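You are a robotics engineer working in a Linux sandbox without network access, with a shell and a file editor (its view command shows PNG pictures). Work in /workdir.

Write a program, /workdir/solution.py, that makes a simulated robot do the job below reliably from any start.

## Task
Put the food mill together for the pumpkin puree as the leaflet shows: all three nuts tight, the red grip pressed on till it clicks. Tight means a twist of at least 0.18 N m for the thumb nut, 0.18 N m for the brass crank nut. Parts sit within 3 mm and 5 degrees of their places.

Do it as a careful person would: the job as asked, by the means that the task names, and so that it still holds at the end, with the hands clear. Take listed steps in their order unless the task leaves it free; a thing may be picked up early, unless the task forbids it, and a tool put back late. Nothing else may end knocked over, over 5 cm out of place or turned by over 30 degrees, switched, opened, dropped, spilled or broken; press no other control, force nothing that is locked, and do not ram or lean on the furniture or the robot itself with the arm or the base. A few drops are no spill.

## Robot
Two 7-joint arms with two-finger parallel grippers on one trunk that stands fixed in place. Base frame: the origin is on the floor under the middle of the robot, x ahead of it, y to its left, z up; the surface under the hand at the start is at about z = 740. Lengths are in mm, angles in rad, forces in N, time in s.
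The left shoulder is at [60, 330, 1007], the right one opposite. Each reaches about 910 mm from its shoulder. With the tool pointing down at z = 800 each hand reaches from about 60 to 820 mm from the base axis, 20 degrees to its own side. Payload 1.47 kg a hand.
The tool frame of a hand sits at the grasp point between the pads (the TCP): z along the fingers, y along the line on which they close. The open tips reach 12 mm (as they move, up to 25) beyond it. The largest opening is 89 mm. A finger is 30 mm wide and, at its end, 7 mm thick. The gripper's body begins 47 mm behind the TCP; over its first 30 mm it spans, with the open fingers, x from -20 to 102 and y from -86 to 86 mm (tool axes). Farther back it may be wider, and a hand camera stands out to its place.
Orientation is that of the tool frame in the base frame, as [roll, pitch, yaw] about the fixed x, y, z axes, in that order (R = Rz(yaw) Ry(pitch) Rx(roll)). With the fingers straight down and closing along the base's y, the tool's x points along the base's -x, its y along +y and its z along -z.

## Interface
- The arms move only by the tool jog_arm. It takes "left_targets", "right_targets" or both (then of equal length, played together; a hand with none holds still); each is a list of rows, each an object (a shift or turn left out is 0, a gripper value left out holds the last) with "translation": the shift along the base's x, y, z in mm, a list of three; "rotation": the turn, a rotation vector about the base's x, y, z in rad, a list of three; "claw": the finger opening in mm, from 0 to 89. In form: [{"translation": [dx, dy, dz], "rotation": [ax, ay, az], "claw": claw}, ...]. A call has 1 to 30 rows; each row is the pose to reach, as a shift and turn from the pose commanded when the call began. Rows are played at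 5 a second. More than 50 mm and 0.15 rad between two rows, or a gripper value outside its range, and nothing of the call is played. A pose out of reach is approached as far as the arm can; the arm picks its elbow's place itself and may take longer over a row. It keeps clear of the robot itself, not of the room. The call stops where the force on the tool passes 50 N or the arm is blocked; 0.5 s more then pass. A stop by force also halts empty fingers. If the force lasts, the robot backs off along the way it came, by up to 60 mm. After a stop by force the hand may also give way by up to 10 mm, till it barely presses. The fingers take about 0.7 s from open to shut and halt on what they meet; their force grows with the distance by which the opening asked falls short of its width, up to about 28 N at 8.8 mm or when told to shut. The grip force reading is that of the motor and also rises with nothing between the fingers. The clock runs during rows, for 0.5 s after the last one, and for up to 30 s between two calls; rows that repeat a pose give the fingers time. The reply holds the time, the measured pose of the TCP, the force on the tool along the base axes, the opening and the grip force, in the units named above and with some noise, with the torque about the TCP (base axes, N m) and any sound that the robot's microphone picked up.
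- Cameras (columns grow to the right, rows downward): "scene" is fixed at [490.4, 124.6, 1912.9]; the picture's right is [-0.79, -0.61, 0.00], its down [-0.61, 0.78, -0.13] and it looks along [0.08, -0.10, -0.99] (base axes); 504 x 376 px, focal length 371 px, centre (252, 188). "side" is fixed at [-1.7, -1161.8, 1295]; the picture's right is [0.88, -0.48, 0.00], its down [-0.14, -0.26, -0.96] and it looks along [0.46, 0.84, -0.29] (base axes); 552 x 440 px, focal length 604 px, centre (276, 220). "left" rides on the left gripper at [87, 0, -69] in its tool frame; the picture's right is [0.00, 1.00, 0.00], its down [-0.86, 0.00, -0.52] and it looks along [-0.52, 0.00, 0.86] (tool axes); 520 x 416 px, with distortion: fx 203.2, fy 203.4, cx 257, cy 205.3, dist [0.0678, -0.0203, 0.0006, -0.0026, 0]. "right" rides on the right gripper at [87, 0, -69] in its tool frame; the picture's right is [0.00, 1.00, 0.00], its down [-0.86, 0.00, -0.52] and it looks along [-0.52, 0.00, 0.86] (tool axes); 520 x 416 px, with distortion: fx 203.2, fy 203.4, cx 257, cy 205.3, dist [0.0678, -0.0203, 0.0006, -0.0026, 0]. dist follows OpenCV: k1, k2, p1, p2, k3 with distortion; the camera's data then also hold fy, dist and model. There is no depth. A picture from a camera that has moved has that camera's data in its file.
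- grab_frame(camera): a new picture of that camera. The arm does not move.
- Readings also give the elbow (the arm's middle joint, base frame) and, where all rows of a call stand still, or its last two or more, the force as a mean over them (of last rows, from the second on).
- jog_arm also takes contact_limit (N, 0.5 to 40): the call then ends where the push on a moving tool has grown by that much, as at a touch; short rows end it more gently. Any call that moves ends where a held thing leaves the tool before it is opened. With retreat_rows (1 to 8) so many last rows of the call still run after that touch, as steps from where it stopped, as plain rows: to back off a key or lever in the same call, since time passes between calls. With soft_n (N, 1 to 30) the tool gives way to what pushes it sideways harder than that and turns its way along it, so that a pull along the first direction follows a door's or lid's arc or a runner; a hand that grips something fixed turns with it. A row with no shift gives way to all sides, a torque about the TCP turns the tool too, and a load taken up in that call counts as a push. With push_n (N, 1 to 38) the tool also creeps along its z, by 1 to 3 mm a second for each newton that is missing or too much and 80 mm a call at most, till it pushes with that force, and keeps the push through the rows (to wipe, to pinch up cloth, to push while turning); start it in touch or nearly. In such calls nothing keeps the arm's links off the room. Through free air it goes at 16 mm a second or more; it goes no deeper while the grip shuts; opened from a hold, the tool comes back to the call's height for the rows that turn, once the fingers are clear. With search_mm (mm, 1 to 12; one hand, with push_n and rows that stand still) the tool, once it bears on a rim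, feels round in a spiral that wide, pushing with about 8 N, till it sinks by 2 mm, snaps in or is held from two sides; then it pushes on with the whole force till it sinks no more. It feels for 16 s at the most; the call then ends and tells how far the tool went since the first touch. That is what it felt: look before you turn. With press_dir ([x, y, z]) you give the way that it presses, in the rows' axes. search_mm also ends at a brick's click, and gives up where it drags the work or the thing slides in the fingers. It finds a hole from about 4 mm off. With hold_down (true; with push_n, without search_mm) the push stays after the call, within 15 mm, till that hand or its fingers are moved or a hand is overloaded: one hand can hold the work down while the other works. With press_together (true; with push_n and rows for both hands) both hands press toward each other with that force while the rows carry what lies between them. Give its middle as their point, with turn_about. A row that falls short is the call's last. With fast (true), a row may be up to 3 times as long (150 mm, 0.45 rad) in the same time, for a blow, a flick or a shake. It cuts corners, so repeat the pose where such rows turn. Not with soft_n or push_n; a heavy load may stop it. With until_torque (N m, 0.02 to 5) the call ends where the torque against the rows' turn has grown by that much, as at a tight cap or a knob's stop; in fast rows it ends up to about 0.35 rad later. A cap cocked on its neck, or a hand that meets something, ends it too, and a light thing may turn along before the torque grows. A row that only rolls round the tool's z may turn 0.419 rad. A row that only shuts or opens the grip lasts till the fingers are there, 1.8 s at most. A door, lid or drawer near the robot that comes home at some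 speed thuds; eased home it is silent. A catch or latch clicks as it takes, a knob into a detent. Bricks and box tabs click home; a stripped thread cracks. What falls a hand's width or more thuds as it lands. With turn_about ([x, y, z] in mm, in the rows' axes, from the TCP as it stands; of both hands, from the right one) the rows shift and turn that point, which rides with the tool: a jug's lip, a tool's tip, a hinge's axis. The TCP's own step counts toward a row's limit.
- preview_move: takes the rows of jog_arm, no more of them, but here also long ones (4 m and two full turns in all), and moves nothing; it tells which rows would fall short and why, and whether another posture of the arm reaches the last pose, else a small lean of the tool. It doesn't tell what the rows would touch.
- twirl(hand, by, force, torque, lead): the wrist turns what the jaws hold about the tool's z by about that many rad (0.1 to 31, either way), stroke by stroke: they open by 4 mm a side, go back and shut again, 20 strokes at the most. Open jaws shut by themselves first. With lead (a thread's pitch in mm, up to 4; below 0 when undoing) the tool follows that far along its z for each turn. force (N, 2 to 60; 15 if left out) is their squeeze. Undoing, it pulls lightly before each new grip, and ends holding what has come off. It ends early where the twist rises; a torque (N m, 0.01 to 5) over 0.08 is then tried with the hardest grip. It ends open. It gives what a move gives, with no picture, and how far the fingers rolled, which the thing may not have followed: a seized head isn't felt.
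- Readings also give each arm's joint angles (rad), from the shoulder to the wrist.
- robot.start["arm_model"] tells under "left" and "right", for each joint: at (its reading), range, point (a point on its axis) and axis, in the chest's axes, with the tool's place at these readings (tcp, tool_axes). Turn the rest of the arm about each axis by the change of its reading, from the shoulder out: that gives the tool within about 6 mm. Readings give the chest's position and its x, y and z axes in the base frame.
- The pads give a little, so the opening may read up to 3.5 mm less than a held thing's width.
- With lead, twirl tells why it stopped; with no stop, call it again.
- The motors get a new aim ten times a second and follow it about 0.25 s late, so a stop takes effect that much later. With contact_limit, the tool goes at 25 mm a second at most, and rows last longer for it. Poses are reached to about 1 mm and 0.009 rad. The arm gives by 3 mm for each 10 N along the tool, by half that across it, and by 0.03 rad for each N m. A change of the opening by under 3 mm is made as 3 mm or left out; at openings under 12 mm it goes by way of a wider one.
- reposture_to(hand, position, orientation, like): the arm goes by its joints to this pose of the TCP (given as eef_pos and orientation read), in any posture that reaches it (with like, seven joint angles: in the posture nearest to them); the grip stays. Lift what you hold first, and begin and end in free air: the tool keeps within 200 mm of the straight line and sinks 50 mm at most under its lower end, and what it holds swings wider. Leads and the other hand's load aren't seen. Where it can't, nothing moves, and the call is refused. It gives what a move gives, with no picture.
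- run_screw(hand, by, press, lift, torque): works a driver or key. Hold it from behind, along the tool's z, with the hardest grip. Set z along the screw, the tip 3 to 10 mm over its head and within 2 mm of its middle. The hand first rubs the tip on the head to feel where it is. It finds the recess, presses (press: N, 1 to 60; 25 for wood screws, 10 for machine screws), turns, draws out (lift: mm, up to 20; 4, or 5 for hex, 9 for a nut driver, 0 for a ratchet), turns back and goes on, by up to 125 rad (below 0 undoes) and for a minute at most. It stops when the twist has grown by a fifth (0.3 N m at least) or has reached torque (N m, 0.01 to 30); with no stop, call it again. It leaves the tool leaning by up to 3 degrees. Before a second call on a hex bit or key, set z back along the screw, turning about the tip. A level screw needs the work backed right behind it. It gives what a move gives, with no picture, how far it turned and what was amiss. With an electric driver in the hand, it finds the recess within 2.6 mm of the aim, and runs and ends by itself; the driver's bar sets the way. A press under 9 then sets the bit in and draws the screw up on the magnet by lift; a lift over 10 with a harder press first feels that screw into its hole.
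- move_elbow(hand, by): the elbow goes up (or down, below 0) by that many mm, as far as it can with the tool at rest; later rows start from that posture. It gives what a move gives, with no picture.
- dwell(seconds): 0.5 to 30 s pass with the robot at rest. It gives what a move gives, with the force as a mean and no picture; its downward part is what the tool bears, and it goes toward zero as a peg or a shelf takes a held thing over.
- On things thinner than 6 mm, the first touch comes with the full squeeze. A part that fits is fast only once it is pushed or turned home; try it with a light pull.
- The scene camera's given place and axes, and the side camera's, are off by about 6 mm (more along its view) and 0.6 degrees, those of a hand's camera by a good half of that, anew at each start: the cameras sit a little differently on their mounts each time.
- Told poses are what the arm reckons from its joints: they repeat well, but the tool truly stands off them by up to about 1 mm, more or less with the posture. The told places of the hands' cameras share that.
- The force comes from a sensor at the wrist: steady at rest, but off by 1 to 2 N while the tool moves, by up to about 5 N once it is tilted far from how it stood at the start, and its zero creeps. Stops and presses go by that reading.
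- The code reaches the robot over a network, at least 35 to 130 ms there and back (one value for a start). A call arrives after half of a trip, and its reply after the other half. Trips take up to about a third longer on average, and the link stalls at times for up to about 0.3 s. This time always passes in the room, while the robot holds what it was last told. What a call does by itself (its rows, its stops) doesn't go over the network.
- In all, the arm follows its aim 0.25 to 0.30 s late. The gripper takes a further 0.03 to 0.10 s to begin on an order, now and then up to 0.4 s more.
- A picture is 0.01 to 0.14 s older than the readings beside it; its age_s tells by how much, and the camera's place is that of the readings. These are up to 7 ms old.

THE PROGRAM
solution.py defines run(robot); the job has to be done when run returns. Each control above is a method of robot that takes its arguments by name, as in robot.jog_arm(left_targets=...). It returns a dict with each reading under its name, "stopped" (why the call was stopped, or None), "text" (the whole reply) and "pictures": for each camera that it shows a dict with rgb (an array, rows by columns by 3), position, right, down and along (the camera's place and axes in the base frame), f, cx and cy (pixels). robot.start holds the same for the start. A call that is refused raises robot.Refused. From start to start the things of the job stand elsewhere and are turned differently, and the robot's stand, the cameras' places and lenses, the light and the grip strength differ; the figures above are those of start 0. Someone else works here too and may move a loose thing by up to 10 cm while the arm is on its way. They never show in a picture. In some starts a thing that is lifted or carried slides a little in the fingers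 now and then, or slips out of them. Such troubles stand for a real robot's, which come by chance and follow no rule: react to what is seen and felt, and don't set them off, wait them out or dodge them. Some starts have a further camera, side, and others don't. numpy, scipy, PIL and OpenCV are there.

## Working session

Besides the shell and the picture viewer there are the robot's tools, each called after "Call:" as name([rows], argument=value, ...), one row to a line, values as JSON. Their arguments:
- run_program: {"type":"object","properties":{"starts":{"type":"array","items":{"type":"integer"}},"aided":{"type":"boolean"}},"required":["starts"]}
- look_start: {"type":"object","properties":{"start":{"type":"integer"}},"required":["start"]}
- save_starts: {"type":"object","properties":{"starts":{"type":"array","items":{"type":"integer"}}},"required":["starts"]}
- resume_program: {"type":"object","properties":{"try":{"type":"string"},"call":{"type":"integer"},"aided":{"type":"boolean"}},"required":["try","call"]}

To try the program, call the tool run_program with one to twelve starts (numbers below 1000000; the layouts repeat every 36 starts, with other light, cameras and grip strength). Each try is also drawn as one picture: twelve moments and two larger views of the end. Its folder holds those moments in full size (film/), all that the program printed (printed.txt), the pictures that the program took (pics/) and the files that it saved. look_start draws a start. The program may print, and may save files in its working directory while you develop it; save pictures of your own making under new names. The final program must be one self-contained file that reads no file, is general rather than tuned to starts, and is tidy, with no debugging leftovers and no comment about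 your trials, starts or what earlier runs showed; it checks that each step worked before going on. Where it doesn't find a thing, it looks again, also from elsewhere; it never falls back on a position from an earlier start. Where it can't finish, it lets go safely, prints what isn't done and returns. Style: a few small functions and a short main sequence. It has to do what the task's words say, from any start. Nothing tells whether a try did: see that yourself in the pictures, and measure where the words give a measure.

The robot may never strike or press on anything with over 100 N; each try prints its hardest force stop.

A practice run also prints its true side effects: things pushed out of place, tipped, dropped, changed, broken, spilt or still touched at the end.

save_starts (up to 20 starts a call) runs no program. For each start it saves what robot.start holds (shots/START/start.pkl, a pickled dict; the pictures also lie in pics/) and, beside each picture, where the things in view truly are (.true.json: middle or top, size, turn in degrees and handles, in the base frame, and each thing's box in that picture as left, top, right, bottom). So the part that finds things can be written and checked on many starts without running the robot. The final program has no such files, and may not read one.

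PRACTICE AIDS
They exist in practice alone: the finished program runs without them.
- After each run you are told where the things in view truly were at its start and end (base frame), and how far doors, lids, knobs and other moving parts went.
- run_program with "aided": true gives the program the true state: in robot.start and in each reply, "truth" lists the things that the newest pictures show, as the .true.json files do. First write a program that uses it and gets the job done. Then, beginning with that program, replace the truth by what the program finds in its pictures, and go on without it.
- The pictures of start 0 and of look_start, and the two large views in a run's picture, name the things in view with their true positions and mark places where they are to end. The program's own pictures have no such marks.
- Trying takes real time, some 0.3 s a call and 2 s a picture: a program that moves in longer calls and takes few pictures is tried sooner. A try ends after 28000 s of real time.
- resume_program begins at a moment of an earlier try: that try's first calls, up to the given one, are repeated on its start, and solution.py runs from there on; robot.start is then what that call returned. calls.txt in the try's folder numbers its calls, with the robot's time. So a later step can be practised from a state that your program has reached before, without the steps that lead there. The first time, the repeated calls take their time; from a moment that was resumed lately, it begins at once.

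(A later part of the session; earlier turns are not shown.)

```bash
cd /workdir && ls && wc -l src/*.py && cat build.sh && cat src/10_geometry.py src/20_shapes.py
```

```text
__pycache__
build.sh
dev
pics
runs
shots
solution.py
src
src_old1
start0
v
   79 src/10_geometry.py
  183 src/20_shapes.py
  152 src/30_vision.py
  144 src/35_search.py
  214 src/40_arm.py
  162 src/50_plan.py
  163 src/60_look.py
  233 src/70_steps.py
   21 src/80_run.py
  153 src/90_debug.py
 1504 total
#!/bin/bash
cd /workdir
join() { first=1; for f in "$@"; do [ $first = 1 ] || printf '\n\n'; first=0; sed -e :a -e '/^\n*$/{$d;N;ba' -e '}' $f; done; }
if [ "$1" = clean ]; then join src/[1-8]*.py > solution.py; else join src/[1-9]*.py > solution.py; fi
python3 -m py_compile solution.py && wc -l solution.py; python3 -m pyflakes solution.py 2>/dev/null
"""Assembles the food mill with both arms, guided by the hand cameras and the wrist forces.

Lengths are in mm and angles in rad. A pose is a 4 x 4 matrix. A part's origin lies at its
bottom, with z along its bore; the bowl's x runs along its studs, away from its handle.
"""
from dataclasses import dataclass
from functools import lru_cache
from itertools import product

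import cv2
import numpy as np
from numpy import arctan2, cos, hypot, pi, radians, sin
from numpy.linalg import inv, norm
from scipy.optimize import least_squares
from scipy.spatial.transform import Rotation

TABLE = 740.0
UP = np.array([0.0, 0.0, 1.0])
DOWN = np.diag([1.0, -1.0, -1.0, 1.0])


class Failed(Exception):
    """A step could not be done."""


# ---------------------------------------------------------------- geometry

def shift(x=0.0, y=0.0, z=0.0):
    pose = np.eye(4)
    pose[:3, 3] = x, y, z
    return pose


def turn(x=0.0, y=0.0, z=0.0):
    pose = np.eye(4)
    pose[:3, :3] = cv2.Rodrigues(np.array([x, y, z], float))[0]
    return pose


def rotation_vector(pose):
    return Rotation.from_matrix(pose[:3, :3]).as_rotvec()


def apply(pose, points):
    """Moves points by a pose, or by each of a stack of poses."""
    origin = pose[:3, 3] if pose.ndim == 2 else pose[:, None, :3, 3]
    return np.asarray(points) @ pose[..., :3, :3].swapaxes(-1, -2) + origin


def unit(vectors):
    return vectors / (norm(vectors, axis=-1, keepdims=True) + 1e-9)


def heading(vector):
    return arctan2(vector[..., 1], vector[..., 0])


def wrap(angle):
    return (angle + pi) % (2 * pi) - pi


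def around(count):
    return np.arange(count) * 2 * pi / count


def spread(low, high, step):
    return np.linspace(low, high, 2 + int(abs(high - low) / step))


def tilt(pose):
    return np.arccos(np.clip(pose[..., 2, 2], -1, 1))


def twist(pose):
    """The heading of its x once it is set upright by the shortest way."""
    x, z = pose[..., :3, 0], pose[..., :3, 2]
    return heading(x - z * x[..., 2:] / (1 + z[..., 2:] + 1e-9))


# ---------------------------------------------------------------- shapes

def line(*corners):
    """Points along a polyline, each with its direction: rows of six numbers."""
    rows = []
    for a, b in zip(np.array(corners, float), np.array(corners[1:], float)):
        count = int(np.clip(norm(b - a) / 2.5, 1, 12 + norm(b - a) / 12))
        steps = (np.arange(count)[:, None] + 0.5) / count
        rows.append(np.hstack([a + steps * (b - a), np.tile(unit(b - a), (count, 1))]))
    return np.vstack(rows)


def moved(pose, edges):
    return np.hstack([apply(pose, edges[:, :3]), edges[:, 3:] @ pose[:3, :3].T])


class Round:
    """A body of revolution about z (or a hole of that form), with sharp edges at the given rims."""

    def __init__(self, z, r, at=np.eye(4), hole=False, rims=(0, -1)):
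        self.z, self.r = np.array(z, float), np.broadcast_to(r, len(z))
        self.at, self.back, self.hole = at, inv(at), hole
        self.rims = np.zeros((0, 6))
        for z, r in zip(self.z[list(rims)], self.r[list(rims)]):
            a = around(int(12 * np.sqrt(r / 2.5)))
            self.rims = np.r_[self.rims, np.c_[r * cos(a), r * sin(a), z + 0 * a, -sin(a), cos(a), 0 * a]]

    def edges(self, eye):
        rows, eye = [self.rims], apply(self.back, eye)
        for i in range(0 if self.hole else len(self.z) - 1):
            z, r = self.z[i:i + 2], self.r[i:i + 2]
            graze = (r[0] + (r[1] - r[0]) / (z[1] - z[0]) * (eye[2] - z[0])) / (hypot(*eye[:2]) + 1e-9)
            if abs(graze) < 1:
                sides = heading(eye) + np.arccos(graze) * np.array([-1, 1])
                rows += [line(*np.c_[r * cos(a), r * sin(a), z]) for a in sides]
        return moved(self.at, np.vstack(rows))

    def skin(self, step):
        rings = [(z, np.interp(z, self.z, self.r)) for z in spread(self.z[0], self.z[-1], step)]
        rings += [(self.z[-1], r) for r in np.arange(0, self.r[-1], step) if self.r[-1] < 70]
        return apply(self.at, [(r * cos(a), r * sin(a), z) for z, r in rings for a in spread(0, 2 * pi, step / (r + 2))])

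    def contains(self, points, margin):
        x, y, z = apply(self.back, points).T
        return ((z > self.z[0] - margin) & (z < self.z[-1] + margin)
                & (x * x + y * y < (np.interp(z, self.z, self.r) + margin) ** 2))


class Block:
    """A box (or a hole of that form)."""

    def __init__(self, x, y, z, at=np.eye(4), hole=False):
        self.low, self.high = np.sort([x, y, z]).T
        self.at, self.back, self.hole = at, inv(at), hole
        self.corners = apply(at, list(product(x, y, z)))
        self.rims = np.vstack([line(self.corners[i], self.corners[i + step])
                               for step in (1, 2, 4) for i in range(8) if not i & step])

    def edges(self, eye):
        return self.rims

    def skin(self, step):
        points = np.array(list(product(*(spread(*ends, step) for ends in zip(self.low, self.high)))))
        return apply(self.at, points[((points == self.low) | (points == self.high)).any(1)])

    def contains(self, points, margin):
        points = apply(self.back, points)
        x, y, z = np.moveaxis(np.maximum(self.low - points, points - self.high), -1, 0)
        return np.maximum(np.maximum(x, y), z) < margin


class Wire:
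    """The edge of a thin sheet."""
    hole = False

    def __init__(self, *corners):
        self.rims = line(*corners)

    def edges(self, eye):
        return self.rims

    def skin(self, step):
        return self.rims[:, :3]

    def contains(self, points, margin):
        return np.zeros(len(points), bool)


def bore(z, r, x=0):
    return Round(z, r, shift(x), hole=True)


@dataclass(eq=False)
class Thing:
    name: str
    shape: list
    middle: tuple           # a point on its axis, about where its bulk is
    paint: str = None       # a colour that tells it from the rest
    yaws: tuple = (0,)      # the turns about its z that are told apart in a search
    tips: tuple = (0,)      # how far from upright it may come to rest, in degrees
    pose: np.ndarray = None
    mounted: bool = False

    def __post_init__(self):
        self.points = np.vstack([piece.skin(4) for piece in self.shape if not piece.hole])
        self.radius = norm(self.points - self.middle, axis=1).max()
        self.box = Block(*np.c_[self.points.min(0), self.points.max(0)])

    @property
    def place(self):
        return apply(self.pose, self.middle)

    def hides(self, points, eye):
        """Which points it hides from eye, all in its own frame."""
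        start = np.maximum(norm(points - self.middle, axis=1) - self.radius, 0)
        steps = start[:, None] + np.r_[0.8, 1.3, 2, 3, 4.5, np.arange(6, min(2 * self.radius, 240), 3)]
        rays = points[:, None] + unit(eye - points)[:, None] * steps[..., None]
        hit = self.box.contains(rays, 0)
        rays, inside = rays[hit], np.zeros(hit.sum(), bool)
        for piece in self.shape:
            inside = inside & ~piece.contains(rays, 0.2) if piece.hole else inside | piece.contains(rays, -0.2)
        hit[hit] = inside
        return hit.any(1)

    def outline(self, pose, eye):
        """The edges that show from eye when it is at pose, in its own frame."""
        eye = apply(inv(pose), eye)
        edges = np.vstack([piece.edges(eye) for piece in self.shape])
        return edges[~self.hides(edges[:, :3], eye)]


def nut(name, paint):
    return Thing(name, [Round((0, 5), 6, rims=(0,)), Round((5, 15), 12.6), bore((0, 15), 2.8)],
                 (0, 0, 9), paint, tips=(0, 45, 90))


HANDLE = turn(z=radians(145)) @ shift(z=99) @ turn(y=pi / 2)
BLADE = [(55 * cos(a), 55 * sin(a), 1.6 + 7.2 * a) for a in np.linspace(0, radians(206), 40)]
STUD, PIN = 106, 66
BOWL = Thing('bowl', [
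    Round((29, 109.2), (65, 95.8), rims=(1,)), bore((33, 109.2), (62, 91.5)),
    Round((28, 33), 52.5, hole=True, rims=(1,)),
    Round((92, 115), 3.5, HANDLE, rims=()), Round((115, 200), 10.5, HANDLE),
    *[Block((91 * s, 118.7 * s), (-15, 15), (110, 113)) for s in (-1, 1)],
    *[Round((113, 131.5), 2.5, shift(STUD * s), rims=(1,)) for s in (-1, 1)],
    *[Round((0, 9), 6, turn(z=a) @ shift(96), rims=(1,)) for a in around(3) - pi / 2],
    *[Round((0, 50), 3.5, turn(z=a) @ shift(97, 0, 7) @ turn(y=-0.5), rims=()) for a in around(3) - pi / 2],
], (0, 0, 80), yaws=around(72))
DISC = Thing('sieve disc', [Round((0, 3.3), 60.5, rims=(1,)), Round((3.3, 21), 9, rims=(1,))], (0, 0, 5))
PADDLE = Thing('paddle', [
    Round((0, 29.7), 13.3, rims=(1,)), Round((29.7, 87.5), 5.8), Block((-3.7, 3.7), (-3.7, 3.7), (87.5, 97.8)),
    Round((97.8, 108), 3, rims=(1,)), Wire(BLADE[0] * np.array([0.25, 0.25, 1]), *BLADE, BLADE[-1] * np.array([0.25, 0.25, 1])),
], (0, 0, 25), yaws=around(12), tips=(0, 15))
SLEEVE = Thing('sleeve', [Round((0, 47), 11), bore((0, 47), 6.2)], (0, 0, 23.5), 'white', tips=(0, 90))
BAR = Thing('cross bar', [Block((-119, 119), (-14, 14), (0, 6)), bore((0, 6), 6.3),
                          bore((0, 6), 3.5, -STUD), bore((0, 6), 3.5, STUD)], (0, 0, 3), yaws=around(72) / 2)
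CRANK = Thing('crank', [Block((-12.5, 78.5), (-12, 12), (0, 10)), Round((10, 25), 4, shift(PIN)),
                        Block((-3.85, 3.85), (-3.85, 3.85), (0, 10), hole=True)], (33, 0, 5), 'black', around(48))
GRIP = Thing('red grip', [Round((0, 14, 33, 42), (8.8, 10.7, 13.8, 10.5)), bore((0, 20), 4)], (0, 0, 24), 'red', tips=(0, 82))
THUMB_NUTS = nut('first thumb nut', 'black'), nut('second thumb nut', 'black')
BRASS_NUT = nut('brass nut', 'brass')
LEAFLETS = [Thing('leaflet', [Block((0, 3), (-210, 210), (0, 306), turn(y=radians(30)))], (0, 0, 0),
                  yaws=radians(np.arange(-12, 13, 1.5))) for _ in range(2)]
PARTS = DISC, PADDLE, BAR, CRANK, GRIP, BRASS_NUT, *THUMB_NUTS, SLEEVE
THINGS = BOWL, *LEAFLETS, *PARTS


def fingertip(gap):
    """How far the fingers reach beyond the tool's origin."""
    return 55 * cos(np.arcsin((gap - 18.4) / 110)) - 30.2


@lru_cache
def hand_shape(gap):
    """Boxes round the two fingers, then round their links, the body, the camera and the wrist."""
    tip, half = fingertip(gap), gap / 2
    return [*[Block((-15, 15), (s * half, s * (half + 8)), (tip - 25, tip)) for s in (-1, 1)],
            *[Block((-15, 15), (s * half, s * (half + 16)), (tip - 60, tip - 25)) for s in (-1, 1)],
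            *[Block((-18, 18), (s * half, s * (half + 40)), (tip - 90, tip - 55)) for s in (-1, 1)],
            Block((-20, 20), (-55, 55), (-77, -47)), Block((20, 104), (-18, 18), (-140, -47)),
            Block((-40, 40), (-55, 55), (-150, -77)), Block((-60, 45), (-42, 42), (-290, -100))]
```

```bash
cd /workdir && cat src/30_vision.py src/35_search.py
```

```text
# ---------------------------------------------------------------- pictures

class View:
    """A picture from a hand camera."""

    def __init__(self, picture, arm):
        self.lens, self.arm, self.tool = picture, arm, arm.pose
        self.told = shift(*picture['position'])
        self.told[:3, :3] = Rotation.from_matrix(np.c_[picture['right'], picture['down'], picture['along']]).as_matrix()
        self.image = cv2.GaussianBlur(picture['rgb'].astype(np.float32), (0, 0), 0.7)
        self.clear = np.zeros(self.image.shape[:2], np.uint8)
        self.clear[3:int(0.82 * len(self.clear)), 3:-3] = 1
        for block in hand_shape(arm.gap)[:6]:
            corners = self.project(apply(self.tool, block.corners)).astype(np.int32)
            cv2.fillConvexPoly(self.clear, cv2.convexHull(corners), 0)
        self.clear = cv2.erode(self.clear, np.ones((5, 5)))
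        self.paints = paints(self.image, self.clear)

    @property
    def camera(self):
        return self.told @ self.arm.camera_error

    @property
    def eye(self):
        return self.camera[:3, 3]

    def project(self, points):
        x, y, z = np.moveaxis(apply(inv(self.camera), points), -1, 0)
        x, y = x / np.maximum(z, 1), y / np.maximum(z, 1)
        k1, k2, p1, p2 = self.lens.get('dist', (0, 0, 0, 0))[:4]
        r = np.minimum(x * x + y * y, 3)
        radial = 1 + k1 * r + k2 * r * r
        u = x * radial + 2 * p1 * x * y + p2 * (r + 2 * x * x)
        v = y * radial + 2 * p2 * x * y + p1 * (r + 2 * y * y)
        return np.stack([u * self.lens['f'] + self.lens['cx'],
                         v * self.lens.get('fy', self.lens['f']) + self.lens['cy']], -1)

    def blank(self, mask, thing):
        """Clears the pixels of mask that the thing covers."""
        for piece in thing.shape:
            points = apply(thing.pose, piece.edges(apply(inv(thing.pose), self.eye))[:, :3])
            points = points[unit(points - self.eye) @ self.camera[:3, 2] > 0.4]
            if len(points):
                cv2.fillConvexPoly(mask, cv2.convexHull(self.project(points).round().astype(np.int32)), 0)

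    def sees(self, points, others):
        """Which points lie in the picture, behind neither the fingers nor other things."""
        seen = sample(self.clear, self.project(points)[None], cv2.INTER_NEAREST)[0] > 0
        for thing in others:
            toward = thing.place - self.eye
            near = seen & (norm(np.cross(unit(points - self.eye), toward), axis=1) < thing.radius)
            if near.any():
                back = inv(thing.pose)
                seen[near] = ~thing.hides(apply(back, points[near]), apply(back, self.eye))
        return seen


def sample(image, pixels, method=cv2.INTER_LINEAR):
    return cv2.remap(image, pixels.astype(np.float32), None, method)


def paints(image, clear):
    """How black, white, red and brass each pixel looks, from 0 to 1."""
    def ramp(value, low, high):
        return np.clip((value - low) / (high - low), 0, 1)
    white = np.median(image[clear > 0], axis=0)
    r, g, b = np.moveaxis(image * white.mean() / white + 4, -1, 0)
    light = np.maximum(r, g)
    ground = cv2.morphologyEx(cv2.medianBlur(light, 5), cv2.MORPH_CLOSE, np.ones((45, 45)))
    shade = cv2.morphologyEx(cv2.medianBlur(np.minimum(light, 255).astype(np.uint8), 15), cv2.MORPH_OPEN, np.ones((35, 35)))
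    grey = ramp(r / b, 1.7, 1.3)
    return {'black': ramp(light / ground, 0.65, 0.45) * grey,
            'white': ramp(light / np.maximum(shade, 1.08 * white.mean()), 1.1, 1.3) * grey,
            'red': ramp(r / g, 1.7, 2.3),
            'brass': ramp(g / b, 1.9, 2.6)}


def edge_offsets(view, edges, reach):
    """For each model edge point: its pixel, its normal, and the offset and quality of the edge seen there."""
    pixels = view.project(edges[:, :3])
    along = unit(view.project(edges[:, :3] + 0.1 * edges[:, 3:]) - pixels)
    normal = along[:, ::-1] * (-1, 1)
    steps = np.arange(-reach - 1, reach + 1.1, 0.5)
    across = pixels[:, None] + normal[:, None] * steps[:, None]
    left, mid, right = (sample(view.image, across + side * along[:, None], cv2.INTER_CUBIC) for side in (-1, 0, 1))
    profile = (left + mid + right) / 3
    level = profile.mean((1, 2))[:, None] + 15
    slope = norm(profile[:, 2:] - profile[:, :-2], axis=2) / level
    skew = norm(right - left, axis=2)[:, 1:-1] / 2 / level
    quality = np.clip((slope ** 2 - 2 * skew ** 2) / (slope ** 2 + 0.06 ** 2), 0, 1)[:, 1:-1]
    peaks = (slope[:, 1:-1] >= slope[:, :-2]) & (slope[:, 1:-1] > slope[:, 2:])
    merit = peaks * quality * slope[:, 1:-1] ** 0.3 * np.exp(-(steps[2:-2] / reach) ** 2)
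    rows, best = np.arange(len(edges)), merit.argmax(1)
    a, b, c = (slope[rows, best + k] for k in range(3))
    offset = steps[best + 2] + 0.25 * np.clip((a - c) / np.minimum(a - 2 * b + c, -1e-6), -1, 1)
    return pixels, normal, offset, (peaks * quality)[rows, best]


def shown_edges(thing, pose, view, others):
    edges = thing.outline(pose, view.eye)
    return edges[view.sees(apply(pose, edges[:, :3]), others)]


def match(thing, pose, views, others=()):
    """The share of the thing's edges, at this pose, that the views bear out; and how many points that rests on."""
    found = [np.zeros(0)]
    for view in views:
        edges = shown_edges(thing, pose, view, others)
        if len(edges):
            _, _, offset, quality = edge_offsets(view, moved(pose, edges), 2)
            found.append(quality * np.exp(-(offset / 1.1) ** 2))
    found = np.concatenate(found)
    return found.sum() / (len(found) + 10), len(found)


def fit(thing, pose, views, others=(), slack=(20, 20, 20, 1, 1, 1), axes=np.eye(3),
        reaches=(5, 4, 3, 2, 2, 1.5), calibrate=None):
    """Moves a pose till the thing's edges lie on those in the views.

    slack is how far it may shift along and turn about the axes. The camera of the arm
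    named by calibrate is corrected along with it.
    """
    stiffness = np.diag(1 / np.r_[slack, [4, 4, 4, 0.01, 0.01, 0.01] if calibrate else []] ** 2)
    total = np.zeros(len(stiffness))
    for step, reach in enumerate(reaches):
        if step % 2 == 0:
            shown = [shown_edges(thing, pose, view, others) for view in views]
        middle = apply(pose, thing.middle)
        matrix, pull = stiffness.copy(), -stiffness @ total
        for view, edges in zip(views, shown):
            if len(edges) == 0:
                continue
            edges = moved(pose, edges)
            points = edges[:, :3]
            pixels, normal, offset, quality = edge_offsets(view, edges, reach)
            weight = quality * np.maximum(1 - (offset / reach) ** 2, 0) ** 2
            slope = ((view.project(points + 0.01 * np.eye(3)[:, None]) - pixels) * normal).sum(2).T * 100
            columns = [slope @ axes, np.cross(points - middle, slope) @ axes]
            if calibrate:
                own = -view.camera[:3, :3] * (view.arm is calibrate)
                columns += [slope @ own, np.cross(points - view.eye, slope) @ own]
            jacobian = np.hstack(columns)
            matrix += jacobian.T @ (jacobian * weight[:, None])
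            pull += jacobian.T @ (weight * offset)
        change = np.linalg.solve(matrix, pull)
        total += change
        pose = shift(*middle + axes @ change[:3]) @ turn(*axes @ change[3:6]) @ shift(*-middle) @ pose
        if calibrate:
            calibrate.camera_error = calibrate.camera_error @ shift(*change[6:9]) @ turn(*change[9:])
    return pose


# ---------------------------------------------------------------- finding things

CELL, LAYER = 3.0, 6.0
TABLE_AREA = (300, -540), (980, 640)
LEAFLET_AREA = (680, -800), (960, 300)


class Sweep:
    """The views laid onto level planes, where they agree on the edges that lie at that height."""

    def __init__(self, views, area, others=()):
        self.views, self.layers = views, {}
        self.x, self.y = np.meshgrid(*(np.arange(low, high, CELL) for low, high in zip(*area)), indexing='ij')
        self.clear = [view.clear.copy() for view in views]
        for (view, clear), thing in product(zip(views, self.clear), others):
            view.blank(clear, thing)

    def layer(self, index):
        """Maps of the edges in each of eight directions, and of the paints, so many layers over the table."""
        if index not in self.layers:
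            points = np.dstack([self.x, self.y, 0 * self.x + TABLE + index * LAYER])
            edges, paint, total = 0, {}, 0.15
            for view, clear in zip(self.views, self.clear):
                pixels = view.project(points).astype(np.float32)
                weight = sample(clear, pixels, cv2.INTER_NEAREST) * (300 / norm(points - view.eye, axis=2)) ** 3
                image = sample(view.image, pixels)
                level = cv2.blur(image.mean(2), (5, 5)) + 15
                square = ((np.gradient(image, axis=0) + 1j * np.gradient(image, axis=1)) ** 2).sum(2) / level ** 2
                edges = edges - weight * square / (abs(square) + 0.12 ** 2)
                paint = {k: paint.get(k, 0) + weight * sample(v, pixels) for k, v in view.paints.items()}
                total = total + weight
            edges = [(edges / total * np.exp(-1j * a)).real.astype(np.float32) for a in around(8)]
            self.layers[index] = ([np.pad(e, 80) for e in edges], {k: v / total for k, v in paint.items()})
        return self.layers[index]

    def response(self, thing, pose):
        """How well the thing, at this pose about the origin, fits when moved over each cell."""
        edges = moved(pose, thing.outline(pose, (TABLE + 350) * UP))
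        edges = edges[(abs(edges[:, 5]) < 0.9) & (edges[:, 2] < TABLE + 135)]
        edges = edges[::len(edges) // 100 + 1]
        rows, columns = self.x.shape
        total = np.zeros_like(self.x, np.float32)
        for x, y, z, dx, dy, _ in edges:
            i, j = 80 + round(x / CELL), 80 + round(y / CELL)
            maps = self.layer(round((z - TABLE) / LAYER))[0]
            total += maps[round(arctan2(dy, dx) * 8 / pi) % 8][i:i + rows, j:j + columns]
        total /= len(edges)
        if thing.paint:
            paint = self.layer(round((np.percentile(edges[:, 2], 70) - TABLE) / LAYER))[1][thing.paint]
            total = (total + 0.3) * np.minimum(2 * cv2.blur(paint, (5, 5)), 1)
        return total

    def clutter(self, points, floor):
        """For each set of points, how strongly the edges of things that rise over the floor show under it."""
        first = int((floor - TABLE) / LAYER + 1.4)
        strength = np.max([self.layer(first + k)[0] for k in range(3)], (0, 1))
        cells = (points[..., :2] - (self.x[0, 0], self.y[0, 0])) / CELL + 80.5
        i, j = np.moveaxis(np.clip(cells, 0, np.array(strength.shape) - 1).astype(int), -1, 0)
        return np.sqrt((strength[i, j] ** 4).mean(-1))

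    def guesses(self, thing, tip, count, others, wrong):
        """The likeliest poses of the thing at this tip, at different places that other things leave free."""
        rises = (0, 7, 14) if thing in PARTS else (0,)
        poses = [shift(z=rise) @ rest(thing, attitude) for attitude in attitudes(thing, [tip]) for rise in rises]
        best, which = np.zeros_like(self.x), np.zeros(self.x.shape, int)
        for index, pose in enumerate(poses):
            response = self.response(thing, pose)
            which[response > best] = index
            best = np.maximum(best, response)
        for x, y, _ in wrong:
            best[hypot(self.x - x, self.y - y) < 25] = 0
        while count and best.max() > 0.05:
            cell = np.unravel_index(best.argmax(), best.shape)
            best[hypot(self.x - self.x[cell], self.y - self.y[cell]) < 15] = 0
            pose = shift(self.x[cell], self.y[cell]) @ poses[which[cell]]
            if not taken(thing, pose, others):
                count -= 1
                yield pose


def taken(thing, pose, others):
    """Whether the thing at this pose would be where one of the others is."""
    middle = apply(pose, thing.middle)
    return any(norm(middle - other.place) < 300 if thing in LEAFLETS and other in LEAFLETS
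               else any(piece.contains(apply(inv(other.pose), [middle]), 8)[0] for piece in other.shape)
               for other in others)


def rest(thing, attitude):
    """The thing in this attitude on the table, with its middle over the origin."""
    pose = attitude @ shift(*-np.array(thing.middle))
    return shift(z=TABLE - apply(pose, thing.points)[:, 2].min()) @ pose


def attitudes(thing, tips):
    for tip, yaw in product(radians(tips), thing.yaws):
        for toward in around(int(max(1, np.sqrt(abs(sin(tip))) * (6 + thing.radius / 4 + 4 * abs(sin(tip)))))):
            yield turn(z=toward) @ turn(y=tip) @ turn(z=yaw - toward)


def best_views(thing, pose, views, others, count=4):
    """The views that show most of the thing, from nearest."""
    points = apply(pose, thing.points[::len(thing.points) // 40 + 1])
    worth = [view.sees(points, others).mean() ** 2 / norm(view.eye - points.mean(0)) for view in views]
    return [views[i] for i in np.argsort(worth)[::-1][:count] if worth[i] > 0.3 * max(worth)]


def paint_contrast(thing, pose, view):
    """How much more of the thing's paint shows within its outline than just round it."""
    area = np.zeros_like(view.clear)
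    cv2.fillConvexPoly(area, cv2.convexHull(view.project(apply(pose, thing.points)).round().astype(np.int32)), 1)
    ring = cv2.dilate(area, np.ones((11, 11))) - cv2.dilate(area, np.ones((5, 5)))
    within, outside = (cv2.mean(view.paints[thing.paint], mask * view.clear)[0] for mask in (area, ring))
    return within - 1.6 * outside


def score(thing, pose, views, others):
    """From 0 to 1, how sure the views make it that the thing lies at this pose."""
    lowest = apply(pose, thing.points)[:, 2].min() - TABLE
    if not views or not -9 < lowest < 25 or taken(thing, pose, others):
        return 0
    share = match(thing, pose, views, others)[0]
    if thing.paint:
        contrast = np.mean([paint_contrast(thing, pose, view) for view in views])
        share *= np.clip(contrast / (0.12 if thing.paint == 'white' else 0.5), 0, 1)
    return share


def find(thing, sweep, others, count=6, slack=(20, 20, 6, 0.4, 0.4, 0.4), wrong=()):
    """The best score that any pose of the thing gets in the sweep's views, and that pose."""
    def refine(pose):
        views = best_views(thing, pose, sweep.views, others)
        pose = fit(thing, pose, views, others, slack)
        return score(thing, pose, views, others), pose

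    guesses = [pose for tip in thing.tips for pose in sweep.guesses(thing, tip, count, others, wrong)]
    best = max(map(refine, guesses), key=lambda found: found[0], default=(0, None))
    if best[0] > 0.1 and thing.radius < 30:
        centre = shift(*apply(best[1], thing.middle))
        others_tried = [centre @ attitude @ shift(*-np.array(thing.middle)) for attitude in attitudes(thing, thing.tips)]
        best = max(best, *map(refine, others_tried), key=lambda found: found[0])
    return best
```

```bash
cd /workdir && cat src/40_arm.py src/50_plan.py
```

```text
# ---------------------------------------------------------------- arms

REACH = 646             # from the shoulder to the wrist joint
GIVE = 0.55             # how far the tool gives way for each newton


def hand_pose(place, yaw, lean=0.0):
    """The tool at place, with its camera toward yaw and its fingers leaning that way from straight down."""
    return shift(*place) @ turn(z=yaw) @ turn(y=-lean) @ DOWN


@lru_cache
def hand_points(gap):
    """Points on the pads, and points on the rest of the hand."""
    skins = [block.skin(step) for block, step in zip(hand_shape(gap), (8, 8, 11, 11, 14, 14, 14, 14, 20, 25))]
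    return np.vstack(skins[:2]), np.vstack(skins[2:])


def known(*but):
    return [thing for thing in THINGS if thing.pose is not None and thing not in but]


class Ground:
    """A map of the heights of things, and of further points, widened by each of three margins."""
    MARGINS = 2, 6, 14

    def __init__(self, things, points=np.zeros((1, 3))):
        points = np.vstack([points, *[apply(thing.pose, thing.points) for thing in things]])
        heights = np.zeros((700, 1000), np.float32)
        np.maximum.at(heights, self.cells(points), points[:, 2])
        self.maps = [cv2.dilate(heights, cv2.getStructuringElement(cv2.MORPH_ELLIPSE, (m + 1, m + 1))) + m / 2
                     for m in self.MARGINS]

    @staticmethod
    def cells(points):
        return (np.clip(points[..., 0] / 2 + 0.5, 0, 699).astype(int),
                np.clip(points[..., 1] / 2 + 500.5, 0, 999).astype(int))

    def overlaps(self, points):
        """For each margin, how far the points would have to rise to be clear."""
        cells = self.cells(points)
        return [(heights[cells] - points[..., 2]).max(-1) for heights in self.maps]


class Arm:
    """An arm with its hand and camera. load is the part in its fingers, and held that part's pose in the tool."""

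    def __init__(self, robot, side):
        self.robot, self.side = robot, side
        self.model = {name: np.array(value) for name, value in robot.start['arm_model'][side].items()}
        self.chest = shift(*robot.start['chest position'])
        self.shoulder = apply(self.chest, self.model['point'][0])
        self.roll_sense = -np.sign(self.model['axis'][6] @ self.model['tool_axes'][2])
        self.home = hand_pose((310, self.shoulder[1], 1060), 0)
        self.wall = abs(self.shoulder[1]) + 150     # the y that it keeps short of; at first no more than it needs
        self.camera_error = np.eye(4)
        self.load = self.held = self.other = None
        self.read(robot.start)

    def read(self, reply):
        def reading(name):
            return np.array(reply[f'{self.side}_{name}'])
        self.pose = shift(*reading('eef_pos'))
        self.pose[:3, :3] = Rotation.from_euler('xyz', reading('orientation')).as_matrix()
        self.gap, self.force, self.joints = float(reading('finger_gap')), reading('wrist_force'), reading('joint angles')
        self.text = reply['text']
        if self.load:
            self.load.pose = self.pose @ self.held
            if self.gap < HOLDS[self.load].width - 5:
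                part, self.load.pose, self.load = self.load, None, None
                raise Failed(f'the {part.name} slipped out of the fingers')

    def look(self):
        return View(self.robot.grab_frame(camera=self.side)['pictures'][self.side], self)

    def forward(self, joints):
        """The tool's pose and the elbow's place at these joint angles."""
        model, links = self.model, [self.chest]
        for point, axis, change in zip(model['point'], model['axis'], joints - model['at']):
            links.append(links[-1] @ shift(*point) @ turn(*axis * change) @ shift(*-point))
        tool = shift(*model['tcp'])
        tool[:3, :3] = model['tool_axes'].T
        return links[-1] @ tool, apply(links[4], model['point'][3])

    def posture(self, pose):
        """Joint angles for a tool pose, with the elbow up and away from the wall."""
        def misses(joints):
            tool, elbow = self.forward(joints)
            return np.r_[(tool - pose)[:3, 3], 300 * rotation_vector(tool @ inv(pose)),
                         3 * joints[2], joints[4], 0.1 * max(elbow[1] + 175 - self.wall, 0)]
        outward = self.outward(pose)
        roll = np.clip(wrap(twist(pose @ DOWN) - outward), -3, 3)
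        start = outward * self.model['axis'][0, 2], 0.1, 0, 2, 0, 1.2 - tilt(pose @ DOWN), self.roll_sense * roll
        return least_squares(misses, start, bounds=self.model['range'].T, ftol=1e-4).x

    def wrist(self, poses):
        """Where the wrist joint is with the tool at these poses."""
        along = poses[..., :3, 2]
        behind = poses[..., :3, 3] - 247 * along
        inward = self.shoulder - behind
        return behind + 76 * unit(inward - along * (inward * along).sum(-1, keepdims=True))

    def stretch(self, poses):
        return norm(self.wrist(poses) - self.shoulder, axis=-1)

    def room(self, poses, body):
        """How far the wrist, and points that ride with the tool, keep off the wall."""
        return self.wall - np.maximum(apply(poses, body)[..., 1].max(-1), self.wrist(poses)[..., 1] + 100)

    def outward(self, poses):
        return heading(poses[..., :3, 3] - self.shoulder)

    def coordinates(self, pose, roll=0.0):
        """Place, lean and yaw of a tool pose, with the yaw counted as the wrist would roll to it."""
        near = self.outward(pose) + roll
        yaw = near + wrap(twist(pose @ DOWN) - near)
        return np.r_[pose[:3, 3], rotation_vector(pose @ DOWN @ turn(z=-yaw))[:2], yaw]

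    def way_to(self, target, step=45):
        """Poses from here to the target, a row apart."""
        a, b = self.coordinates(self.pose, self.roll_sense * self.joints[6]), self.coordinates(target)
        count = 1 + int(max(norm((b - a)[:3]) / step, (norm((b - a)[3:5]) + abs(b - a)[5]) / 0.14))
        return [shift(*c[:3]) @ turn(*c[3:5]) @ turn(z=c[5]) @ DOWN for c in np.linspace(a, b, count + 1)[1:]]

    def play(self, poses, claws=None, **options):
        """Plays tool poses as rows, with one finger opening or one for each; tells why it stopped, if it did."""
        claws = np.broadcast_to(claws, len(poses))
        for first in range(0, len(poses), 30):
            rows = [{'translation': (pose - self.pose)[:3, 3].tolist(),
                     'rotation': rotation_vector(pose @ inv(self.pose)).tolist(),
                     **({} if claw is None else {'claw': float(claw)})}
                    for pose, claw in zip(poses[first:first + 30], claws[first:])]
            reply = self.robot.jog_arm(**{f'{self.side}_targets': rows}, **options)
            self.read(reply)
            if reply['stopped']:
                return reply['stopped']

    def follow(self, poses, claw=None):
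        """Moves through free air."""
        self.confirm(poses[-1], self.play([*poses, poses[-1]], claw))

    def confirm(self, target, stopped):
        miss = inv(target) @ self.pose
        if norm(miss[:3, 3]) > 4 or norm(rotation_vector(miss)) > 0.04:
            raise Failed(f'the {self.side} hand fell short ({stopped or "out of reach"})')

    def feel(self, target, limit=4):
        """Moves slowly toward the target; tells whether it touched something on the way."""
        return bool(self.play([*self.way_to(target, 3.5), target], contact_limit=limit))

    def travel(self, target, claw=None, alone=True):
        """Moves up, over all things and down to the target. To be alone, it has the other arm make room first."""
        if alone:
            self.other.park()
        load = [apply(self.held, self.load.points[::5])] if self.load else []
        body = np.vstack([*hand_points(20), *hand_points(round(max(self.gap, 20))), *load])
        ground = Ground(known(self.load), apply(self.other.pose, hand_points(89)[1]))

        def lack(poses):
            points = apply(poses, body)
            return np.maximum(ground.overlaps(points)[-1], TABLE + 70 - points[..., 2].min(1))

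        way = np.array([self.pose, *self.way_to(target)])
        heights = way[:, 2, 3] + np.maximum(lack(way) + 25, 0)
        for index, pose in enumerate(way):
            pose[2, 3] = min(heights[:index + 3].max(), heights[max(index - 2, 0):].max())
            while self.stretch(pose) > REACH + 2:
                pose[:2, 3] += 2 * unit(self.shoulder[:2] - pose[:2, 3])
            if 0 < index < len(way) - 1:
                pose[1, 3] -= max(20 - self.room(pose, body), 0)
        if norm(way[0] - self.pose) > 3:
            self.follow(self.way_to(way[0]))
        self.swing(way[1:], lambda poses: np.maximum(lack(poses) + 10, 12 - self.room(poses, body)))
        if norm((target - self.pose)[:3, 3]) > 3 or abs((claw or self.gap) - self.gap) > 2:
            self.follow(self.way_to(target), claw)

    def swing(self, way, danger):
        """Goes by the joints to the end of the way; by stages, where it would stray into danger."""
        joints = self.posture(way[-1])
        dangers = danger(np.array([self.forward(between)[0] for between in np.linspace(self.joints, joints, 15)]))
        if len(way) > 1 and dangers.max() > max(0, dangers[0], dangers[-1]) + 1:
            self.swing(way[:len(way) // 2], danger)
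            self.swing(way[len(way) // 2:], danger)
            return
        try:
            reply = self.robot.reposture_to(hand=self.side, position=way[-1, :3, 3].tolist(), like=joints.tolist(),
                                            orientation=Rotation.from_matrix(way[-1, :3, :3]).as_euler('xyz').tolist())
        except self.robot.Refused:
            self.follow([pose for start, end in zip([self.pose, *way], way) for pose in bridge(start, end)])
        else:
            self.read(reply)
            self.confirm(way[-1], reply['stopped'])

    def park(self):
        if norm((self.pose - self.home)[:3, 3]) > 20:
            self.travel(self.home, alone=False)

    def shut_on(self, width):
        """Shuts the fingers; tells whether they met something of that width."""
        self.play([self.pose] * 2, 0)
        return -4.5 < self.gap - width < 2.5

    def let_go(self, claw, rest):
        """Eases off the push beyond the force that it reads at rest, then opens the fingers."""
        self.load = None
        eased = shift(z=np.clip(GIVE * (self.force[2] - rest), 0, 20)) @ self.pose
        self.play([eased] * 3, [None, claw, claw])


def bridge(start, end):
    """The pose end, after as many others as it takes to cover the distance to it in rows."""
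    back = (start - end)[:3, 3]
    count = 1 + int(norm(back) / 48)
    return [shift(*back * k / count) @ end for k in range(count - 1, -1, -1)]
# ---------------------------------------------------------------- planning

@dataclass
class Hold:
    """The ways to grip a part."""
    width: float
    zone: tuple                     # the stretch of its z that the pads are to bear on
    levels: tuple                   # how high over its bottom the fingers may end
    pitches: range                  # how far the fingers may lean off its z, in degrees
    spins: tuple = tuple(around(24))
    offsets: tuple = (0,)           # along its x

    @property
    def opening(self):
        return round(self.width + 18)

    def grasp(self, level, pitch, spin=0.0, offset=0.0):
        """A tool pose in the part's frame."""
        hand = hand_pose((offset, 0, 0), spin, radians(pitch)) @ shift(z=9 - fingertip(self.width))
        return shift(z=level - self.lowest(hand, round(self.width))) @ hand

    @staticmethod
    def lowest(hand, gap):
        return min(apply(hand, pad.corners)[:, 2].min() for pad in hand_shape(gap)[:2])

    def grasps(self, pose, floor):
        """The grasps of the part at this pose that keep off the floor, and how poorly each of them bears."""
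        for level, pitch, spin, offset in product(self.levels, self.pitches, self.spins, self.offsets):
            hand = pose @ self.grasp(level, pitch, spin, offset)
            up = UP - hand[:3, 1] * hand[2, 1]
            if hand[2, 2] > 0 or up[2] < 0.3:
                continue
            lowest = min(self.lowest(hand, gap) for gap in (round(self.width), self.opening))
            grasp = inv(pose) @ shift(*up / up[2] * max(floor + 0.8 - lowest, 0)) @ hand
            x, _, z = apply(inv(grasp), np.linspace((offset, 0, self.zone[0]), (offset, 0, self.zone[1]), 20)).T
            bears = np.mean((abs(x) < 14) & (abs(fingertip(self.width) - 12.5 - z) < 12))
            poorly = max(1 - bears * max(np.ptp(self.zone) / 9, 1), 0)
            if poorly < 0.6:
                yield grasp, 2 * poorly + 0.004 * abs(offset - self.offsets[0])


@dataclass
class Seat:
    """Where a part goes."""
    host: Thing
    x: float                        # along the host's x
    height: float                   # of its bottom over the table
    entry: float                    # how far above that it first meets the mill
    spins: tuple = tuple(around(24))

    @property
    def pose(self):
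        x, y, _ = apply(self.host.pose, (self.x, 0, TABLE + self.height + self.entry - self.host.pose[2, 3]))
        return shift(x, y, TABLE + self.height) @ turn(z=twist(self.host.pose))


NUT_HOLD = Hold(25.2, (5, 15), (2.5, -1), range(-88, 89, 8))
PIN_HOLD = Hold(8, (12, 25), (13,), range(48, 81, 8), offsets=(PIN,))
HOLDS = {DISC: Hold(18, (5, 21), (10, 6), range(-24, 25, 8)),
         PADDLE: Hold(11.6, (62, 87), (62,), range(-24, 49, 8)),
         SLEEVE: Hold(22, (20, 47), (28, 18), range(-72, 73, 8)),
         BAR: Hold(28, (0, 6), (0.8,), range(-15, 16, 5), (0, pi), (0, -20, 20, -40, 40)),
         CRANK: Hold(24, (0, 10), (2,), range(-24, 25, 8), (0, pi), (30, 18, 42)),
         GRIP: Hold(27.6, (28, 38), (20,), range(-88, 89, 8)),
         **dict.fromkeys((*THUMB_NUTS, BRASS_NUT), NUT_HOLD)}
SEATS = {DISC: Seat(BOWL, 0, 33, 0),
         PADDLE: Seat(DISC, 0, 36.3, 18, (0,)),
         SLEEVE: Seat(PADDLE, 0, 66, 78),
         BAR: Seat(BOWL, 0, 113.4, 31, (0, pi)),
         THUMB_NUTS[0]: Seat(BOWL, STUD, 126.8, 5),
         THUMB_NUTS[1]: Seat(BOWL, -STUD, 126.8, 5),
         CRANK: Seat(PADDLE, 0, 123.5, 21, (0,)),
         BRASS_NUT: Seat(PADDLE, 0, 139, 5),
         GRIP: Seat(CRANK, PIN, 135, 13.5)}
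TIGHT_HEIGHTS = {**dict.fromkeys(THUMB_NUTS, 120), BRASS_NUT: 133}
APPROACH = shift(z=-55)


def effort(arm, poses, ground, gap, rise=0.0):
    """How awkward each tool pose is; infinite where it or the pose so much above is out of reach, or it hits something."""
    lean, outward = tilt(poses @ DOWN), arm.outward(poses)
    roll = abs(wrap(twist(poses @ DOWN) - outward))
    sideways = sin(lean) * sin(heading(poses[:, :3, 2]) - outward)
    stretch = np.maximum(arm.stretch(poses), arm.stretch(shift(z=rise) @ poses))
    cost = (0.3 * lean + 0.6 * lean ** 2 + 0.4 * sideways ** 2 + 0.03 * roll ** 2 + np.maximum(-poses[:, 2, 0], 0)
            + 0.2 * stretch / REACH + 0.03 * np.maximum(stretch + 8 - REACH, 0)
            + np.maximum(-arm.wrist(poses)[:, 1] / arm.shoulder[1], 0))
    able = ((stretch < REACH) & (roll < 2.45) & (lean < 1.55) & (norm(arm.wrist(poses)[:, :2], axis=1) > 230)
            & (poses[:, 1, 3] / arm.shoulder[1] > -0.7))
    if able.any():
        pads, rest = (apply(poses[able], points) for points in hand_points(gap))
        wrist = (poses[able, :3, 3] - 247 * poses[able, :3, 2] - np.outer(45 + 76 * sin(lean[able]), UP))[:, None]
        rest = np.hstack([rest, wrist + [(x, y, 0) for x, y in product((-25, 0, 25), repeat=2)]])
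        hits, close, near = (overlap > 0 for overlap in ground.overlaps(np.hstack([pads, rest])))
        low = rest[:, len(hand_points(gap)[1]) // 8:, 2].min(1) - TABLE
        room = np.minimum(low - 10, arm.room(poses[able], hand_points(gap)[1]))
        cost[able] += np.where(hits | (room < 8), np.inf, close + 0.3 * near + np.maximum(1 - room / 40, 0))
    return np.where(able, cost, np.inf)


def plan_carry(arms, part, goals, rise, sweep, avoid):
    """The cheapest way to take the part to one of the goals: its cost, the arm, the grasp and the goal.

    Grasps whose fingers close along one of the directions in avoid are shunned.
    """
    hold, ground, best = HOLDS[part], Ground(known(part)), (np.inf,)
    floor = max(apply(part.pose, part.points)[:, 2].min(), TABLE)
    grasps, costs = map(np.array, zip(*hold.grasps(part.pose, floor)))
    hands = part.pose @ grasps
    costs += sweep.clutter(apply(hands, hand_points(hold.opening)[0]), floor)
    costs += sum(2 * (hands[:, :3, 1] @ direction) ** 8 for direction in avoid)
    for arm in arms:
        picks = costs + np.maximum(*(effort(arm, hands @ back, ground, hold.opening, 40) for back in (np.eye(4), APPROACH)))
        for index in picks.argsort():
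            if picks[index] >= best[0]:
                break
            totals = picks[index] + effort(arm, goals @ grasps[index], ground, hold.opening, rise)
            if totals.min() < best[0]:
                best = totals.min(), arm, grasps[index], goals[totals.argmin()]
    return best


def stopovers(part, tip, sweep):
    """Poses at this tip on a free spot of the table that both arms reach, from which the part is easy to mount."""
    ground, seat, goals = Ground(known(part)), SEATS[part], []
    spots = np.array([shift(x, y) for x, y in product(range(420, 561, 15), range(-180, 181, 15))])
    room = np.array([(r * cos(a), r * sin(a), TABLE) for r in range(0, 50, 4) for a in around(48)])
    for toward in (-pi / 2, -pi / 4, 0, pi / 4, pi / 2) if tip else (twist(seat.pose),):
        attitude = turn(z=toward) @ turn(y=radians(tip))
        covered = apply(spots, np.vstack([room, apply(rest(part, attitude), part.points[::4])]) * (1, 1, 0) + TABLE * UP)
        costs = (10 * (ground.overlaps(covered)[-1] > 0) + sweep.clutter(covered, TABLE)
                 + norm(spots[:, :2, 3] - (470, 0), axis=1) / 1500)
        if costs.min() < 10:
            goals += [spots[costs.argmin()] @ rest(part, attitude @ turn(z=spin)) for spin in seat.spins]
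    return np.array(goals).reshape(-1, 4, 4)


def turning_arc(arm, nut, ground):
    """The best run of free tool poses that grip the nut and go clockwise round it; and its worth."""
    base, best = shift(*nut.pose[:2, 3], TABLE + TIGHT_HEIGHTS[nut]), (0, None)
    for pitch in range(0, 33, 8):
        poses = np.array([base @ NUT_HOLD.grasp(3.5, pitch, arm.outward(base) + a) for a in np.arange(2.39, -2.4, -0.133)])
        blocked = effort(arm, poses, ground, NUT_HOLD.opening, 35) > 1.5
        for run in np.split(np.arange(len(poses)), np.flatnonzero(np.diff(blocked)) + 1):
            worth = np.sqrt(len(run)) * (1.3 if pitch == 0 else 1 - pitch / 100)
            if not blocked[run[0]] and len(run) > 4 and worth > best[0]:
                best = worth, poses[run]
    return best


def plan_steadying(arms):
    """Which arm holds the crank by its pin, at which pose, and the arc on which the other one turns the brass nut."""
    hands = np.array([CRANK.pose @ grasp for grasp, _ in PIN_HOLD.grasps(CRANK.pose, TABLE)])
    ground, best = Ground(known()), (-np.inf,)
    for arm in arms:
        costs = np.maximum(*(effort(arm, hands @ back, ground, 30, 40) for back in (np.eye(4), APPROACH)))
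        for hand, cost in zip(hands[costs < 3], costs[costs < 3]):
            body = apply(hand, np.vstack([block.skin(5) for block in hand_shape(30)]))
            worth, arc = turning_arc(arm.other, BRASS_NUT, Ground(known(), body + (0, 0, 6)))
            if worth and min(worth, 5) - cost > best[0]:
                best = min(worth, 5) - cost, arm, hand, arc
    return best[1:]
```

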